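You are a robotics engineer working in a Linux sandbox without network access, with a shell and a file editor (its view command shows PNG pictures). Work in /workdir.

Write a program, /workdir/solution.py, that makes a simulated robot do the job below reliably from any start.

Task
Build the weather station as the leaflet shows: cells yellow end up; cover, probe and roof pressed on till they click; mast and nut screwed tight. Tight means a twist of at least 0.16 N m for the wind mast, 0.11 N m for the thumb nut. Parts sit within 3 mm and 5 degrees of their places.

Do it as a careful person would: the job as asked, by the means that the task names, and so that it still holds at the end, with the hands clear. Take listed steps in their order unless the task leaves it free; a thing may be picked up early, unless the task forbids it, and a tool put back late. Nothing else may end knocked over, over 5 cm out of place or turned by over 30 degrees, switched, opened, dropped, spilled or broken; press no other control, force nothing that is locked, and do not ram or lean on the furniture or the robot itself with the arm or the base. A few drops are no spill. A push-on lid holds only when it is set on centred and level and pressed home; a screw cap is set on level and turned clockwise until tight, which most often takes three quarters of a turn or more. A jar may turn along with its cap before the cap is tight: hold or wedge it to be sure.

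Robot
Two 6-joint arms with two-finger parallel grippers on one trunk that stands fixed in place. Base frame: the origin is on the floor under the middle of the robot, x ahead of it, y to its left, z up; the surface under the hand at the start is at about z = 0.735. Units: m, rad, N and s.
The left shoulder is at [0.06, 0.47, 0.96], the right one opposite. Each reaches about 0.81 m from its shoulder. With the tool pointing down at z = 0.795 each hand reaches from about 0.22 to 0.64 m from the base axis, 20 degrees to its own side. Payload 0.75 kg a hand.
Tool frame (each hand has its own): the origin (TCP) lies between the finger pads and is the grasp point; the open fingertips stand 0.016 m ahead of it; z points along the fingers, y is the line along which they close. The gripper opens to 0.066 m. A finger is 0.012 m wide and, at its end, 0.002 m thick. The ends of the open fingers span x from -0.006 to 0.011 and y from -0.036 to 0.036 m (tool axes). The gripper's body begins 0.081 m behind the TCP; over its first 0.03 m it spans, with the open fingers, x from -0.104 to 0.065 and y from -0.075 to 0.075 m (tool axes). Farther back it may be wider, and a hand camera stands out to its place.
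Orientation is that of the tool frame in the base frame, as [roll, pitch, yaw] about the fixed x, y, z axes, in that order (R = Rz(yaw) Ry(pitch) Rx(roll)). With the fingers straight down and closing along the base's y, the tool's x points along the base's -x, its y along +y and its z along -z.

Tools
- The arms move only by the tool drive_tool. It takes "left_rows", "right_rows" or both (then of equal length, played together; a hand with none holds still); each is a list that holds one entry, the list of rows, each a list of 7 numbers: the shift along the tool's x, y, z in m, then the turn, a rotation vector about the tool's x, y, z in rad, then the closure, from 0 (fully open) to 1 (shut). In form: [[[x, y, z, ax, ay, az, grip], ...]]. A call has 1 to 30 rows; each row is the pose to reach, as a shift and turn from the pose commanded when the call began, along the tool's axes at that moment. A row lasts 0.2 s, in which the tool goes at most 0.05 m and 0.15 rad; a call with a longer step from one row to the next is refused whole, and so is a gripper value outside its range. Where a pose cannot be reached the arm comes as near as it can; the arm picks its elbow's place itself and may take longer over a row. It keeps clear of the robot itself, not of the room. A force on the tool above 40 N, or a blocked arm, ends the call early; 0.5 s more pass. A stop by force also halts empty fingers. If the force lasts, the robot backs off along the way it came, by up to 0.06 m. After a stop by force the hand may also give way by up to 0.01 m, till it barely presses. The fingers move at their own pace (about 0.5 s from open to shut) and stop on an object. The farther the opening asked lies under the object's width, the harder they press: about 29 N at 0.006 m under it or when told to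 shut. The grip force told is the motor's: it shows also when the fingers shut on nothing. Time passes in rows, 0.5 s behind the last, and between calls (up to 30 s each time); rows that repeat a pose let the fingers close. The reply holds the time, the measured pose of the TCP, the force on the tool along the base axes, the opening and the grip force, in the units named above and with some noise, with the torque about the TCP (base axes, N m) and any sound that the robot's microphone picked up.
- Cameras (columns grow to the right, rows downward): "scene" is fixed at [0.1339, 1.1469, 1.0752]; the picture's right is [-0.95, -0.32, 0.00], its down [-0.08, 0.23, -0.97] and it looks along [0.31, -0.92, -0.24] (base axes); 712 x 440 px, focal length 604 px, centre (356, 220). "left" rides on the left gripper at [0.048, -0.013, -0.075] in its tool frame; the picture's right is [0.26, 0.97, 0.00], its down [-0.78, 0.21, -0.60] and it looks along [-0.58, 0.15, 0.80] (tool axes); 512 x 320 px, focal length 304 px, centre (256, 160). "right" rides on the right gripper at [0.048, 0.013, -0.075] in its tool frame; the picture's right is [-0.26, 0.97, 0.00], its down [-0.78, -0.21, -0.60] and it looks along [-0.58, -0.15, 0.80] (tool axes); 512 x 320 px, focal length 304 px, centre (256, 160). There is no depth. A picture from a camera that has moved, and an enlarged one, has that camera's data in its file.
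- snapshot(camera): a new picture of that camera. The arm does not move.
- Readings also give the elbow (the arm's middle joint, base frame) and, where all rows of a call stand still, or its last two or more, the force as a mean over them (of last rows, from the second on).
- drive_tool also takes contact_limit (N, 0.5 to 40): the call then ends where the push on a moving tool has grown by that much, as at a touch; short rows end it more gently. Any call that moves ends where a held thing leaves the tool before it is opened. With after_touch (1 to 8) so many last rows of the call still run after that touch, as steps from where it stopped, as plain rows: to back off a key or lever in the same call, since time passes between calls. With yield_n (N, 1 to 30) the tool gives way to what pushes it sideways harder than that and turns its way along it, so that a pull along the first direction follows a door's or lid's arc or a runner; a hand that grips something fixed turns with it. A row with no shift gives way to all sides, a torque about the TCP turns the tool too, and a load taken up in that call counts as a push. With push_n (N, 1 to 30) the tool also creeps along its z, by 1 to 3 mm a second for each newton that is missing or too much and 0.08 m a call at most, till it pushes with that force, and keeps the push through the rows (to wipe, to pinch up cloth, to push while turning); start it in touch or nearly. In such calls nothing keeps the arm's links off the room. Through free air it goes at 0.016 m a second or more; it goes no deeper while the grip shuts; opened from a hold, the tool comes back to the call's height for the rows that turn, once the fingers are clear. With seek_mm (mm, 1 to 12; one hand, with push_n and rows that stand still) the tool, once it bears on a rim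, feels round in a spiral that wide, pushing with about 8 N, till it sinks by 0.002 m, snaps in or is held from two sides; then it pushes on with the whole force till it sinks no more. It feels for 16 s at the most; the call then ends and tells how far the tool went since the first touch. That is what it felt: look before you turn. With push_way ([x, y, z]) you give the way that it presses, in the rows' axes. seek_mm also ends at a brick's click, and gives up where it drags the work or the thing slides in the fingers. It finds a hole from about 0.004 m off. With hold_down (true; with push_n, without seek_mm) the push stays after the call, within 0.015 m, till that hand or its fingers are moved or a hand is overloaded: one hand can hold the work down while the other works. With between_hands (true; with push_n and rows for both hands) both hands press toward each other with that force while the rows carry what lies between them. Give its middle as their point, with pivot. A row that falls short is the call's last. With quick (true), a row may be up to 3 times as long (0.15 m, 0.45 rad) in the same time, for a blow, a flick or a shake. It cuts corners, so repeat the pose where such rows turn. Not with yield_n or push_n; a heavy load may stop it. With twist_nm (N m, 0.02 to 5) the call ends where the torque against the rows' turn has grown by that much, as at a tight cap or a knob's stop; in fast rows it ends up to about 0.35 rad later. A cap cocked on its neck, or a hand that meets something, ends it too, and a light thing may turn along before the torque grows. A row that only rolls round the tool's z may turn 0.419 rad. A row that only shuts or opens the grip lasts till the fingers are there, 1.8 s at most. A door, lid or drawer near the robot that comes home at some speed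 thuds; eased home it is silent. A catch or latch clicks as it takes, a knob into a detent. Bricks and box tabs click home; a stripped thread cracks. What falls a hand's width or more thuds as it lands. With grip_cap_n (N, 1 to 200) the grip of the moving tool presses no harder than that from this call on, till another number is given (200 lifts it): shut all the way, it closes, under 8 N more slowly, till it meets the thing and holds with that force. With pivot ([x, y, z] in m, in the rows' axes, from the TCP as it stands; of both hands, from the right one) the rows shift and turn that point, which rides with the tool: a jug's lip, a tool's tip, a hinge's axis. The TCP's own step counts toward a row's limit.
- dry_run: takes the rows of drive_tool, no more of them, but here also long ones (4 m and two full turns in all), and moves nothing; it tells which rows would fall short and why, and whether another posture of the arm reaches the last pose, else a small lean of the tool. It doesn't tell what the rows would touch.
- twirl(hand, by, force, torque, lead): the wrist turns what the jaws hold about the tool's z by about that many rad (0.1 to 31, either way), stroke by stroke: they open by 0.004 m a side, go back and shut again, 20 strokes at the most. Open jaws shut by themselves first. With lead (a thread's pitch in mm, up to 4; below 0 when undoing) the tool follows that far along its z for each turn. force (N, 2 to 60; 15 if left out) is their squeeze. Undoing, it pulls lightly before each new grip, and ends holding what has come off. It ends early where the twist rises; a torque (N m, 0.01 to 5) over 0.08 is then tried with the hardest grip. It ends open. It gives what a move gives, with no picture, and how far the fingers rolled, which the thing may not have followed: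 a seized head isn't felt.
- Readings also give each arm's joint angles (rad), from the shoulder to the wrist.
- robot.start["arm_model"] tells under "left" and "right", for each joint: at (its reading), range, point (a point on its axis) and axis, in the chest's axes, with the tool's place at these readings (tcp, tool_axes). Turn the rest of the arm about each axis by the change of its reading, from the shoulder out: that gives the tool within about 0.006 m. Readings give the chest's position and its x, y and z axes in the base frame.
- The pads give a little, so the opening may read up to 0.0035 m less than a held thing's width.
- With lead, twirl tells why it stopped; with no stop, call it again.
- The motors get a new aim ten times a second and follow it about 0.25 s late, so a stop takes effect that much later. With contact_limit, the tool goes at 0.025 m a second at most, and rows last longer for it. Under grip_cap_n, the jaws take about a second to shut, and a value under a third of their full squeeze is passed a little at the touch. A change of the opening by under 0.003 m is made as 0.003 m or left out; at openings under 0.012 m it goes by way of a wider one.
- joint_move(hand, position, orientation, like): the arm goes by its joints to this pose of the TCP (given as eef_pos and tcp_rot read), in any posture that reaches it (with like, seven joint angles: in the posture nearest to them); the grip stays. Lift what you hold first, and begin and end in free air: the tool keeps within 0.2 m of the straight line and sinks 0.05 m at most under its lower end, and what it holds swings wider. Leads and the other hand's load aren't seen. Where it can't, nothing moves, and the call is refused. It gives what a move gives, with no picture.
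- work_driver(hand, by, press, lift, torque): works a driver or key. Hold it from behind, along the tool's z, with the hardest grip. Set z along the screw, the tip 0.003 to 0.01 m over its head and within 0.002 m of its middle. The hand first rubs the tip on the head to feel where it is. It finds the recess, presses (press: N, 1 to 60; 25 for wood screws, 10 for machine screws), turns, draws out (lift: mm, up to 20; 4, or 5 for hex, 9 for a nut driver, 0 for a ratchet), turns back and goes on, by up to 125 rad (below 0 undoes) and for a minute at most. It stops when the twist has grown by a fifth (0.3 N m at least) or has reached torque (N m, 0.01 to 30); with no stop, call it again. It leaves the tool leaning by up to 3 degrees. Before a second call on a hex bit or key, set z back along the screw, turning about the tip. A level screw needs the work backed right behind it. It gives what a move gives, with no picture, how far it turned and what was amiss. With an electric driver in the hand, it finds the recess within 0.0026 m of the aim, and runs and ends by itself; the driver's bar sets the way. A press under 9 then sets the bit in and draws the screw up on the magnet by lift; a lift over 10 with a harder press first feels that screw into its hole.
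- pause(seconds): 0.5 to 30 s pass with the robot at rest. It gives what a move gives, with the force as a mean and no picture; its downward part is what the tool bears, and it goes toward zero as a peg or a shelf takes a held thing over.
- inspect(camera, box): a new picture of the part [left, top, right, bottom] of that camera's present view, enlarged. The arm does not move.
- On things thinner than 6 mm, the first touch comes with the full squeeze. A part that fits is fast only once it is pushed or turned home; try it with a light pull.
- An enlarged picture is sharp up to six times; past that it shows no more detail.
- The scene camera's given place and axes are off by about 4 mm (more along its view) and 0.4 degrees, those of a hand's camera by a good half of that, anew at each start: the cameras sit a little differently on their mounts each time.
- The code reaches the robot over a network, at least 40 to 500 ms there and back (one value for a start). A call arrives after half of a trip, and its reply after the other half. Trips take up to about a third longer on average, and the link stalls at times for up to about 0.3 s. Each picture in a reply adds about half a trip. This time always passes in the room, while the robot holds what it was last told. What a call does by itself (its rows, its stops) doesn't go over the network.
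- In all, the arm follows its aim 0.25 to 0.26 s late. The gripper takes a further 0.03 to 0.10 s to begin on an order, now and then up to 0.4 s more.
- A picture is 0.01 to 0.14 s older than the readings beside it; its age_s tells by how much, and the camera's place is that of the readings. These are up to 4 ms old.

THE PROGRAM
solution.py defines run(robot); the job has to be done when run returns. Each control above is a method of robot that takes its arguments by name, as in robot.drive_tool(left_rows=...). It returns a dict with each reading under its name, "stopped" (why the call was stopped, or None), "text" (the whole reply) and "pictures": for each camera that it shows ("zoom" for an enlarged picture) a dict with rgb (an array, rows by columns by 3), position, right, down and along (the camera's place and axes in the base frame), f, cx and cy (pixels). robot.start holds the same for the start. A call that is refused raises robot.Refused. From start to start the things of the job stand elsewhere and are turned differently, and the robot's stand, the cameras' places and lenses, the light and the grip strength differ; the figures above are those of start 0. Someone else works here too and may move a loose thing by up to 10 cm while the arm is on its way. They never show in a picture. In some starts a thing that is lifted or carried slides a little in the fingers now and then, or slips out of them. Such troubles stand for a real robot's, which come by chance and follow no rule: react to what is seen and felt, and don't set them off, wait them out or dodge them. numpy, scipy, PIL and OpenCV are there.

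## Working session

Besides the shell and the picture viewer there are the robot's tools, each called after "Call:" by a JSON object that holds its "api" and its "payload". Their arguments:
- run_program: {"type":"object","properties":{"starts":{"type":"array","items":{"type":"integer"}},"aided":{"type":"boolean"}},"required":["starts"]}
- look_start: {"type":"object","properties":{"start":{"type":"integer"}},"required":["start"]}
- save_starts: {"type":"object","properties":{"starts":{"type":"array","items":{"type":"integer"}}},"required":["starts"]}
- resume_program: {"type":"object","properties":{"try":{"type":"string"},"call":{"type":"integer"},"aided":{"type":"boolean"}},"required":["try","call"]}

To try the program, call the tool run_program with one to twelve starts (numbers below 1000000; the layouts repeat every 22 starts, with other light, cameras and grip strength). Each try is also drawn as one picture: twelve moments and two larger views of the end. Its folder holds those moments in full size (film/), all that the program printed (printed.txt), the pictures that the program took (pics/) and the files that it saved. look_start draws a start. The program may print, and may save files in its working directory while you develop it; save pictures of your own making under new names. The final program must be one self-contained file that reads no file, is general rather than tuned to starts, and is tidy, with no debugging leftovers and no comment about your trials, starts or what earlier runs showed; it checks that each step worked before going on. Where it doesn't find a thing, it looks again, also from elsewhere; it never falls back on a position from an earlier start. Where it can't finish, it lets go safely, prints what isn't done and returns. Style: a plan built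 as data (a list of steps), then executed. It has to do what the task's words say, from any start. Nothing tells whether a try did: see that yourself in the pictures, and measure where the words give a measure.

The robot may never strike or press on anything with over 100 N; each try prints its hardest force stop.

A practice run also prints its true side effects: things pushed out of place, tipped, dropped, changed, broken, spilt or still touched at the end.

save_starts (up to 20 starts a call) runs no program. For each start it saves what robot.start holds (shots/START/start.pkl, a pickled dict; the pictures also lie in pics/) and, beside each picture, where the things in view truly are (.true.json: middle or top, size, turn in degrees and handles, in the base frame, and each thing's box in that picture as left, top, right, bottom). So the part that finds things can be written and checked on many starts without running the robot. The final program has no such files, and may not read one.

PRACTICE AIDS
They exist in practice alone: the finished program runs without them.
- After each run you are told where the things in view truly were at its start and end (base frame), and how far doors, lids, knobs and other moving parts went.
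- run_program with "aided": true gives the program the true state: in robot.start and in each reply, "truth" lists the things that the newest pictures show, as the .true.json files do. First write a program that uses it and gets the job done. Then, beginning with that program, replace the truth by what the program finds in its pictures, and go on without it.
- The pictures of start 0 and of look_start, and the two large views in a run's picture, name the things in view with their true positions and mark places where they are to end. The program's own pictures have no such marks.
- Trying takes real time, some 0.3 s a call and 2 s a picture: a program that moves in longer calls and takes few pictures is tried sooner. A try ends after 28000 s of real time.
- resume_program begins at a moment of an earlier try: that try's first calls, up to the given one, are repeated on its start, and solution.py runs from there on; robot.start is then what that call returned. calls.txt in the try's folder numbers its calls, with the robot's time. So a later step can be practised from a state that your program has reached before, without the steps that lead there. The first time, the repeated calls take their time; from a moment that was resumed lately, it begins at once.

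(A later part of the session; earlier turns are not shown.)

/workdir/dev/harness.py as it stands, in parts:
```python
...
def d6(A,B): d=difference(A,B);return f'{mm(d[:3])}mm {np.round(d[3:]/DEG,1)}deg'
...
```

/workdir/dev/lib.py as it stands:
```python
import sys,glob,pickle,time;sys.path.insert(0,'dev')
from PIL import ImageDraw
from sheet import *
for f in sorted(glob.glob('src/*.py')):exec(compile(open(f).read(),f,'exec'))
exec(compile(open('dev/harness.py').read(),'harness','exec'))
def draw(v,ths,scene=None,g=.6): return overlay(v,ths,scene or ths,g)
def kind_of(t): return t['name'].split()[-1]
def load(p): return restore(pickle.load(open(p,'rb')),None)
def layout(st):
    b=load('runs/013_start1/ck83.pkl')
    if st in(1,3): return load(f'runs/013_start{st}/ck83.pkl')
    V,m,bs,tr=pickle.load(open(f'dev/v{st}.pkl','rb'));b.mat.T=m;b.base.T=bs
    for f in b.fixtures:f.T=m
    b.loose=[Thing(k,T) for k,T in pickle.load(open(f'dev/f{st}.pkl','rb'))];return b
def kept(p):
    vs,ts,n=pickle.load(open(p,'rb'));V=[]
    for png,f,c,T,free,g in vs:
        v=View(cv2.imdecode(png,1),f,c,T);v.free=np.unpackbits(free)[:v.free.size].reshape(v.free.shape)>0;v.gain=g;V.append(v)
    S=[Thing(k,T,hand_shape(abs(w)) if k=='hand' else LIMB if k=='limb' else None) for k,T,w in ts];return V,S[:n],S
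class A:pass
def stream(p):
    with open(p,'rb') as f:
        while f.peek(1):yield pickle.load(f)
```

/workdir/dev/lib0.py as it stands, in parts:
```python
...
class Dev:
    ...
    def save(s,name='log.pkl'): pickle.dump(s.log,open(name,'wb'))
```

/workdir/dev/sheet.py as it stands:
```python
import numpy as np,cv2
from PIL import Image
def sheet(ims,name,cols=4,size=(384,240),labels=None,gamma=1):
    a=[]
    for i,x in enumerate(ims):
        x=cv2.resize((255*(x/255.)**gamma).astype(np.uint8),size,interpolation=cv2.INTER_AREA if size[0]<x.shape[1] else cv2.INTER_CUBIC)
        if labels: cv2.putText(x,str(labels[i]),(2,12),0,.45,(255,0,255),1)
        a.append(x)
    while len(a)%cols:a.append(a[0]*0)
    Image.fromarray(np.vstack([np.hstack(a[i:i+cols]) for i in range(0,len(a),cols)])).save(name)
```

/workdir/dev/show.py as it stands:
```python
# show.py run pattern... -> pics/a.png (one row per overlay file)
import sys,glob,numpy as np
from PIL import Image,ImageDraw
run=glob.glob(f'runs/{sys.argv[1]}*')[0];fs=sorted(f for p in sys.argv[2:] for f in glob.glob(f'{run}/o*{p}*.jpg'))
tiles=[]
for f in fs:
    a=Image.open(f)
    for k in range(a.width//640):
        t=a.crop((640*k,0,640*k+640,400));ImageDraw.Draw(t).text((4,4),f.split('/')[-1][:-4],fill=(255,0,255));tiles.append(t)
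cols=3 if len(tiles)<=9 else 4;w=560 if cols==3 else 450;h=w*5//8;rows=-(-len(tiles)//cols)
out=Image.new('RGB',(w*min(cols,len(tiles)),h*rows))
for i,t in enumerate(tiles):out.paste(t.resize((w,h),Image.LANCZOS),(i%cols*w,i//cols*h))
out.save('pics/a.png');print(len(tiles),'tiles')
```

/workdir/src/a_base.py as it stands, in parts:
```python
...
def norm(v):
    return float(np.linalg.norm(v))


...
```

```bash
cd /workdir && python3 - <<'EOF'
import re
t=open('runs/029_start16/log.txt').read()
i=t.index('#### step 12');print(re.sub(' +',' ','\n'.join(l for l in t[i:].split('\n') if 'swoop' in l or l.startswith('aligned')))[:1500])
i=t.index('#### step 13');print('RING');print(re.sub(' +',' ','\n'.join(l for l in t[i:].split('\n') if 'swoop' in l or l.startswith('aligned')))[:1200])
i=t.index('TROUBLE ring the ring is not');print(re.sub(' +',' ',t[i-300:i+900]))
t=open('runs/029_start7/log.txt').read();i=t.index('wind nut');print('NUT',re.sub(' +',' ',t[i-1500:i]));i=t.rindex('  stroke');print(re.sub(' +',' ',t[i:i+900]))
EOF
ls runs/029_start7/*blocked* | head -3; python3 dev/show.py 029_start7 06*blocked 07*blocked_nut 1[89]*done_nut 2*done_nut
```

```text
 swoop [-1.4 -1.4 -3.3] [ 3.5 15.6 -23.6 6.7 5.7 -7.3]
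 swoop [-0.8 -1.1 -1.8] [ 4.2 14.9 -25. 7.9 6.2 -6.6]
 swoop [ 0.5 -0.5 -0.6] [ 4.4 13. -23.2 9. 5.8 -7.6]
 swoop [-2.9 0.3 1.1] [ 3.1 21.9 -25. 8.5 12.9 -8.1]
 swoop [-2.8 0.6 -2.3] [ 1.7 22.6 -25. 6.8 11.6 -7.1]
 swoop [-0.8 -0.4 -3.8] [ 2.3 23.4 -25. 4.2 15.7 -2.6]
 swoop [-1. -0.5 -3.5] [ 2. 22.1 -25. 4.2 15.3 -2. ]
 swoop [-2. -0.6 -3.1] [ 3. 21.2 -25. -0.5 12. 0.7]
 swoop [-1.6 -1. -3.1] [ 2.7 21.5 -25. -0.2 10.8 1.3]
 swoop [-1.2 -1.3 -3.4] [ 2.7 22.6 -25. 0.2 12.1 0.8]
 swoop [-1.3 -1.1 -3.6] [ 2.8 20.6 -24.9 0.2 8.4 1.7]
aligned False [ 0.1 -1.7 71. ]
 swoop [-0.7 -1.3 -3.4] [ 2.7 22.1 -25. 1.8 12. 1.7]
 swoop [-1.9 -0.8 -2.8] [ 2.1 23.5 -25. 2.2 12. 1.5]
 swoop [-1.1 -1.1 -3.3] [ 2.6 24.9 -25. 0.9 14. 3.5]
 swoop [-1.1 -0.6 -3.7] [ 2.5 25. -25. 0.6 20.2 3.5]
 swoop [-1.7 -0.8 -3.6] [ 1.9 25. -25. 1. 19.4 3.4]
 swoop [-1.8 -1.9 -3.9] [ 2.3 25. -25. 0.9 16.4 3.2]
 swoop [-2.3 -2.5 -6.6] [ 2.8 25. -25. 1.1 15.2 2. ]
 swoop [-2.3 -2. -7.4] [ 2.3 22.9 -25. 2.9 13.1 -0.1]
aligned False [ 0.1 -3.1 67.1]
 swoop [-4. -2.2 -6.9] [ 2.6 25. -25. 0.5 21.5 1.6]
 swoop [-5.8 -1.2 -2.7] [ 0.7 25. -25. -0.8 25. 2. ]
 swoop [-4.8 -3.5 -2.7] [ 1. 25. -25. -2. 25. 2.8]
 swoop [-4.7 -4. -2.9] [ 1.2 25. -25. -2.2 25. 2.5]
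 swoop [-5.5 -1.9 -2.9] [ -0.1 25. -25. -3.4 25. 3.1]
 swoop [-4.6 -3.4 -3.5] [ -0.5 25. -25. -3.1 25. 2.7]
 swoop [-4.3 -3.9 -3.5] [ -0.4 25. -25. -2.8 20.4 3.9]
 swoop [-2.8 -4.4 -3.9] [ 1. 25. -25. -2.8 24.1 4. ]
RING
 swoop [-0.7 -2.1 -3.8] [ 6.6 11.5 -16.4 3. 2.3 3.9]
 swoop [ 0.1 -0.4 -1.6] [ 6.4 6.2 -10.1 6.4 -1.6 2.2]
 swoop [-0.3 -1.4 -0.1] [ 7.4 5.6 -8.8 8.8 -3.4 1.5]
 swoop [-5.3 1.9 3.6] [ 4.2 13.3 -16.7 4.8 3.3 3.8]
 swoop [-2.3 0.7 -0.8] [ 3.9 16.1 -22.2 0.2 4.6 6.8]
 swoop [-1.8 0.1 -0.5] [ 2.6 20.5 -25. -0. 8.2 6.3]
 swoop [-0.3 -1.7 -2.8] [ 4. 19.7 -25. -0.9 6.6 7.2]
 swoop [-1.9 -0.2 -2. ] [ 2.9 23.7 -25. -1. 10.8 6.7]
 swoop [-1.6 -1.6 -3.8] [ 3.2 23. -25. -0.1 7.3 6.3]
 swoop [-1.3 -0.7 -4.7] [ 3.5 23.6 -25. -2.5 10.5 8.5]
 swoop [-1.1 -0.8 -5. ] [ 3.3 21.4 -25. -1.7 9.4 7.2]
aligned False [-0.1 -1.5 39.1]
 swoop [-1.5 -1.3 -2.9] [ 1.9 22.1 -25. 0.9 8.8 4.8]
 swoop [-1. -1.7 -3.2] [ 3. 25. -25. -1.1 12.6 4.9]
 swoop [-2.3 -0.5 -3.3] [ 1.8 25. -25. 0.2 10.6 3.7]
 swoop [-1.6 -1.2 -3.5] [ 1.3 25. -25. 1.5 10.9 3. ]
 swoop [-1.2 -0.9 -4.1] [ 1.5 25. -25. 0.6 14.4 3.2]
 swoop [-1.5 -1.6 -3.9] [ 1.9 25. -25. 0.2 15.3 3.4]
 swoop [-3. -1. -2.7] [ 1.8 25. -25. -1.8 13.2 5.1]
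 swoop [-1.9 -1.5 -2.9] [ 1.4 25. -25. -0.3 11.4 3.7]
aligned False [-0.2 -2.4 41.1]
 swoop [-2.4 -2.7 -4.2] [ 1.5 25. -25. 1.2 9.8 4. ]
 swoop [-1.7 -1.2 -2.8] [ 1.7 25. -25. 0.6 9.1 4.2]
 swoop [-1.9 -1. -3. ] [ 
ne ring (0.7909836065573771, 193) 0.59 [-0.8 3.5 -4.4]mm [ 5. 0. -1.8]deg [ 402.2 -208.8 735.6] 4.58
hold right 44.00 Style(tilt=0.767944870877505, roll=0, span=22, low=2, azimuth=None, along=None, endwise=False) 0.96 direct
pre (0.01904761904761905, 2) 0.00 [-0.1 0. 0.1]mm [ 0. 0. -0.]deg
TROUBLE ring the ring is not where it was
stock 14 {} [('cover', np.float64(0.36))]
== checkpoint 1018 stock real=3767 cpu=140 sim=2482
examine ring (0.7663934426229508, 187) 0.59 [-0.1 3.1 -5.5]mm [ 4.3 -0.6 -3. ]deg [ 402.3 -208.9 735.5] 4.51
hold right 44.00 Style(tilt=0.767944870877505, roll=0, span=22, low=2, azimuth=None, along=None, endwise=False) 0.92 direct
pre (0.009615384615384616, 1) 0.00 [-0.1 0.1 0.1]mm [-0. -0. 0.]deg
TROUBLE ring the ring is not where it was
stock 14 {} [('cell', np.float64(0.46))]
== checkpoint 1111 stock real=3943 cpu=157 sim=2672
examine ring (0.7786885245901639, 190) 0.59 [-0.4 3.2 -5. ]mm [ 4.9 -0.3 -4.1]deg [ 402.3 -209. 735.7] 4.90
hold right 44.00 Style(tilt=0.767944870877505, roll=0, span=22, low=2, azimuth=None, along=None, endwise=False) 0.94 direct
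pre (0.038461538461538464, 4) 0.01 [-0.4 0.4 0.6]mm [ 0. 0. -0.]deg
TROUBLE ring the 
NUT 0.1] [ 1.4 15. -24.2 -4.9 9.4 7.8]
 swoop [ 0. -0.5 -0.3] [ 1.1 13.1 -21.3 -3. 7.6 6.5]
aligned True [ 0.1 0.5 12.7]
 low [-0.6 0.2] 11.60 f 0.00 F [0.95 0.62 5.1 ]
 low [ 0.3 -0.1] 9.10 f 0.00 F [4.23 0.26 5.2 ]
 low [ 1. -0.4] 9.00 f 0.00 F [ 3.41 -0.22 7.3 ]
 low [ 0.7 -0.4] 8.70 f 1.20 F [-9.54 0.84 3.9 ]
 low [ 0.5 -0.3] 8.40 f 2.70 F [-5.93 0.85 5.5 ]
 low [ 0.6 -0.4] 8.00 f 4.58 F [ 9.15 -0.23 12.4 ]
lowered False False [-0.3 1.1 8. ]
 track (0.6777777777777778, 122) base [-0.9 0.2 -0.1]mm [0. 0. 0.4]deg host [-1.8 -0.1 0.2]mm [0.1 0.3 0.4]deg
measure (0.7094972067039106, 127) 0.60 (0.7210526315789474, 137) [156, 112.53, 146.94] in hand [-0.7 -0.9 -0.8]mm [ 0.2 -0.2 -1. ]deg open False
 swoop [-0.3 0.7 -0.4] [ 0.5 13. -22.3 -2.9 7.5 6.9]
 swoop [ 0.2 -0.3 1. ] [ 0.9 12.7 -20.5 -3.5 6.4 6.5]
aligned True [-0. 0.4 14. ]
 low [-0.2 0. ] 12.00 f 0.00 F [ 0.88 -0.51 4.8 ]
 low [-0.3 -0.2] 9.00 f 0.00 F [-3.67 -0.25 2.1 ]
 low [-0.1 -0.4] 8.90 f 0.00 F [-7.19 0.44 3.7 ]
 low [ 0.3 -0.7] 8.50 f 1.20 F [1.5 0.81 7.8 ]
 low [ 0.4 -0.9] 8.00 f 2.70 F [ 7.99 0.32 12.1 ]
 low [ 0.1 -0.7] 7.70 f 4.58 F [ 1.68 1.32 10.5 ]
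 low [-0.2 -0.5] 7.30 f 6.92 F [ 1.99 0.91 13.2 ]
lowered True False [0.3 0.8 7.3]
 track (0.7613636363636364, 134) base [ 1.4 -0.6 -0.3]mm [ 0.1 -0. -0.5]deg host [ 1.5 -0.2 -0.6]mm [ 0.3 -0.1 -0.5]deg
check nut 0.56 [0.28 0.56 0.56] [ 0.4 -0.7 11.1] 0.42

 stroke 0.28 [-14. -12.5 -3.1] [-0.08 -0.22 0.44] [-19.77 -5.23 0.3 ] 21.30
GAVE UP nut

runs/029_start7/o0662_blocked_nut.jpg
runs/029_start7/o0662_blocked_nut.pkl
runs/029_start7/o0680_blocked_nut.jpg
10 tiles
```

View /workdir/pics/a.png

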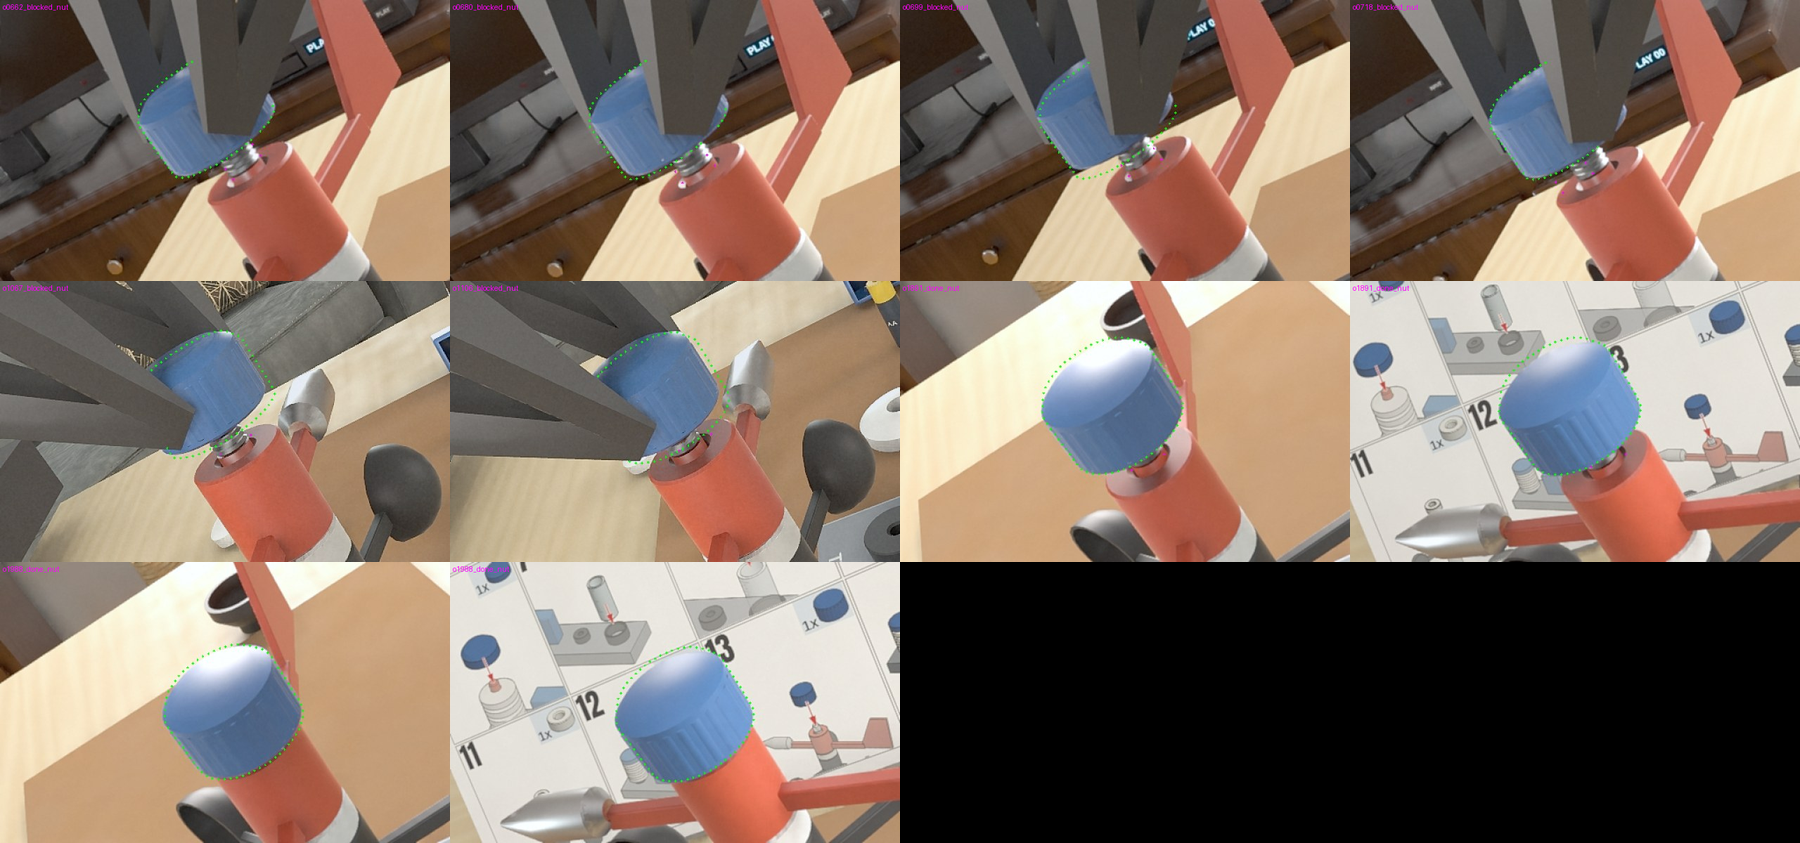

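```bash
cd /workdir && ls runs/029_start7/film | tr '\n' ' '; python3 - <<'EOF'
from PIL import Image
import glob
im=Image.open('runs/029_start7/film.png');print(im.size)
w,h=im.size
a=im.crop((0,int(h*.55),w,h)).resize((1400,int(1400*h*.45/w)))
fs=sorted(glob.glob('runs/029_start16/o*look_ring.jpg'))[:2];p=sorted(glob.glob('runs/029_start16/o*pre_ring.jpg'))[:2]
out=Image.new('RGB',(1400,a.height+580));out.paste(a,(0,0))
for k in range(2):
    out.paste(Image.open(fs[k]).resize((930,290)),(0,a.height+290*k));out.paste(Image.open(p[k]).resize((465,290)),(930,a.height+290*k))
out.save('pics/a.png')
EOF
python3 - <<'EOF'
exec(open('dev/lib.py').read())
np.set_printoptions(precision=0)
for st in (16,2):
  last={}
  for n,name,sh,aim,read,F,M,w in stream(f'runs/029_start{st}/motion.pkl'):
    if norm(read[:3,3]-[.25,.45*np.sign(sh[1]),1.08])<.03 and read[2,2]<-.995 and n-last.get(name,-99)>60: last[name]=n;print(st,n,name[0],d6(read,aim))
EOF
```

```text
00_0s.png 01_79s.png 02_214s.png 03_417s.png 04_791s.png 05_1090s.png 06_1499s.png 07_2048s.png 08_2800s.png 09_3273s.png 10_3824s.png 11_4372s.png (1280, 1000)
16 1 r [-0.  1.  4.]mm [-1. -0. -0.]deg
16 3 l [-2.  1. -1.]mm [ 1.  0. -0.]deg
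16 123 l [-1.  1.  2.]mm [-1. -0.  0.]deg
16 301 r [-1.  6.  2.]mm [ 0. -1.  0.]deg
16 363 r [-0.  3.  2.]mm [ 0. -0. -0.]deg
16 432 r [-0.  2.  1.]mm [ 0. -0. -0.]deg
16 433 l [0. 1. 2.]mm [-0. -1.  0.]deg
16 593 l [-2.  1.  3.]mm [-0. -1.  0.]deg
16 604 r [-1.  3.  2.]mm [ 0. -0.  0.]deg
16 736 l [-2.  1.  1.]mm [-0. -0.  0.]deg
16 831 l [-2.  0.  3.]mm [-0. -1.  0.]deg
16 842 r [1. 3. 0.]mm [ 0. -0. -0.]deg
16 935 r [2. 4. 5.]mm [ 0. -1.  0.]deg
16 936 l [-0.  0.  2.]mm [-0. -1.  0.]deg
16 1028 r [3. 3. 6.]mm [ 0. -1. -0.]deg
16 1029 l [-2.  2.  2.]mm [-0. -0.  0.]deg
16 1121 r [3. 3. 4.]mm [ 0. -2. -0.]deg
16 1122 l [-2.  0.  2.]mm [-0. -1.  0.]deg
16 1214 r [3. 2. 5.]mm [ 0. -1.  0.]deg
16 1215 l [-2.  1.  3.]mm [-0. -1.  0.]deg
16 1307 r [2. 3. 4.]mm [ 0. -2. -0.]deg
16 1308 l [-2.  1.  3.]mm [-0. -1.  0.]deg
16 1400 r [2. 3. 4.]mm [-0. -2. -0.]deg
16 1401 l [-2.  1.  3.]mm [-0. -1.  0.]deg
16 1493 r [1. 3. 5.]mm [ 0. -1. -0.]deg
16 1494 l [-1.  1.  1.]mm [ 0. -0.  0.]deg
16 1586 r [2. 2. 6.]mm [ 0. -1. -0.]deg
2 1 r [-2.  2.  1.]mm [-1.  0. -0.]deg
2 3 l [-2.  1.  0.]mm [1. 0. 0.]deg
2 88 r [-2. -1.  2.]mm [ 0. -1. -0.]deg
2 146 l [ 1. -1.  6.]mm [-0. -1.  0.]deg
2 189 r [-0. -4.  2.]mm [-0. -0. -0.]deg
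2 274 r [-2. -1.  3.]mm [ 0. -1. -0.]deg
2 366 r [-1.  0.  2.]mm [-0. -1. -0.]deg
2 459 r [-1.  1.  1.]mm [-0. -1. -0.]deg
2 465 l [-2. -0.  2.]mm [-0. -0.  0.]deg
```

View /workdir/pics/a.png

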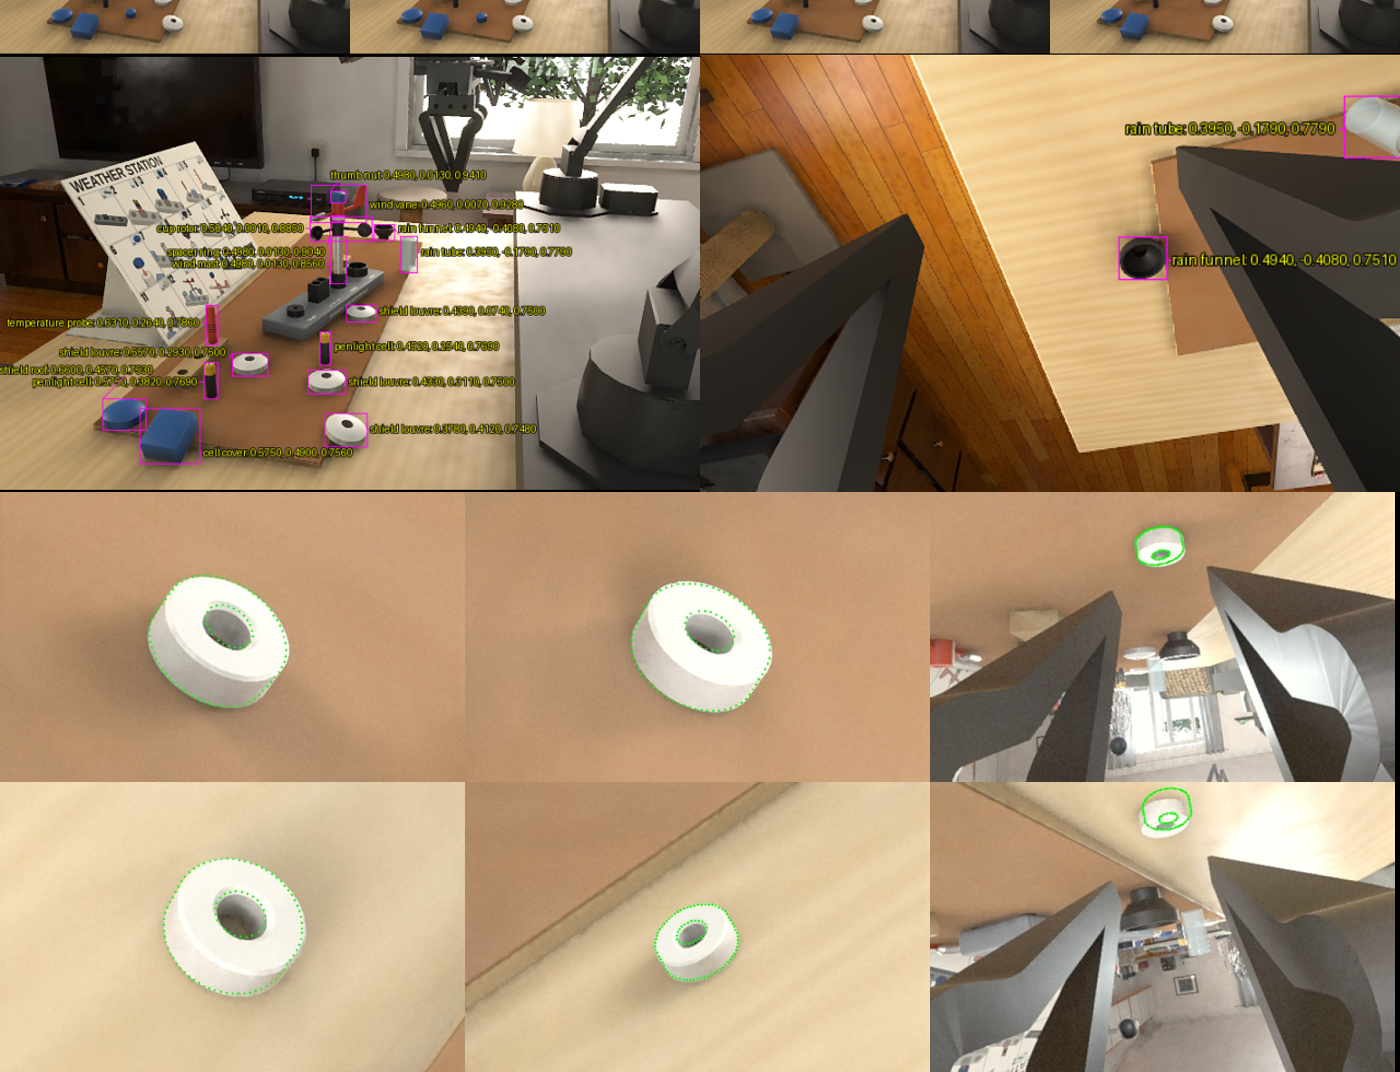

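```bash
cd /workdir && ls && wc -l src/*.py
```

```text
dev
pics
runs
shots
solution.py
src
start0
t1.py
t2.py
   178 src/a_base.py
   174 src/b_shapes.py
   234 src/c_fit.py
   133 src/d_calib.py
   275 src/e_search.py
   239 src/f_arm.py
    97 src/g_room.py
   242 src/h_grasp.py
   184 src/i_bench.py
    39 src/j_plan.py
   379 src/k_build.py
  2174 total
```

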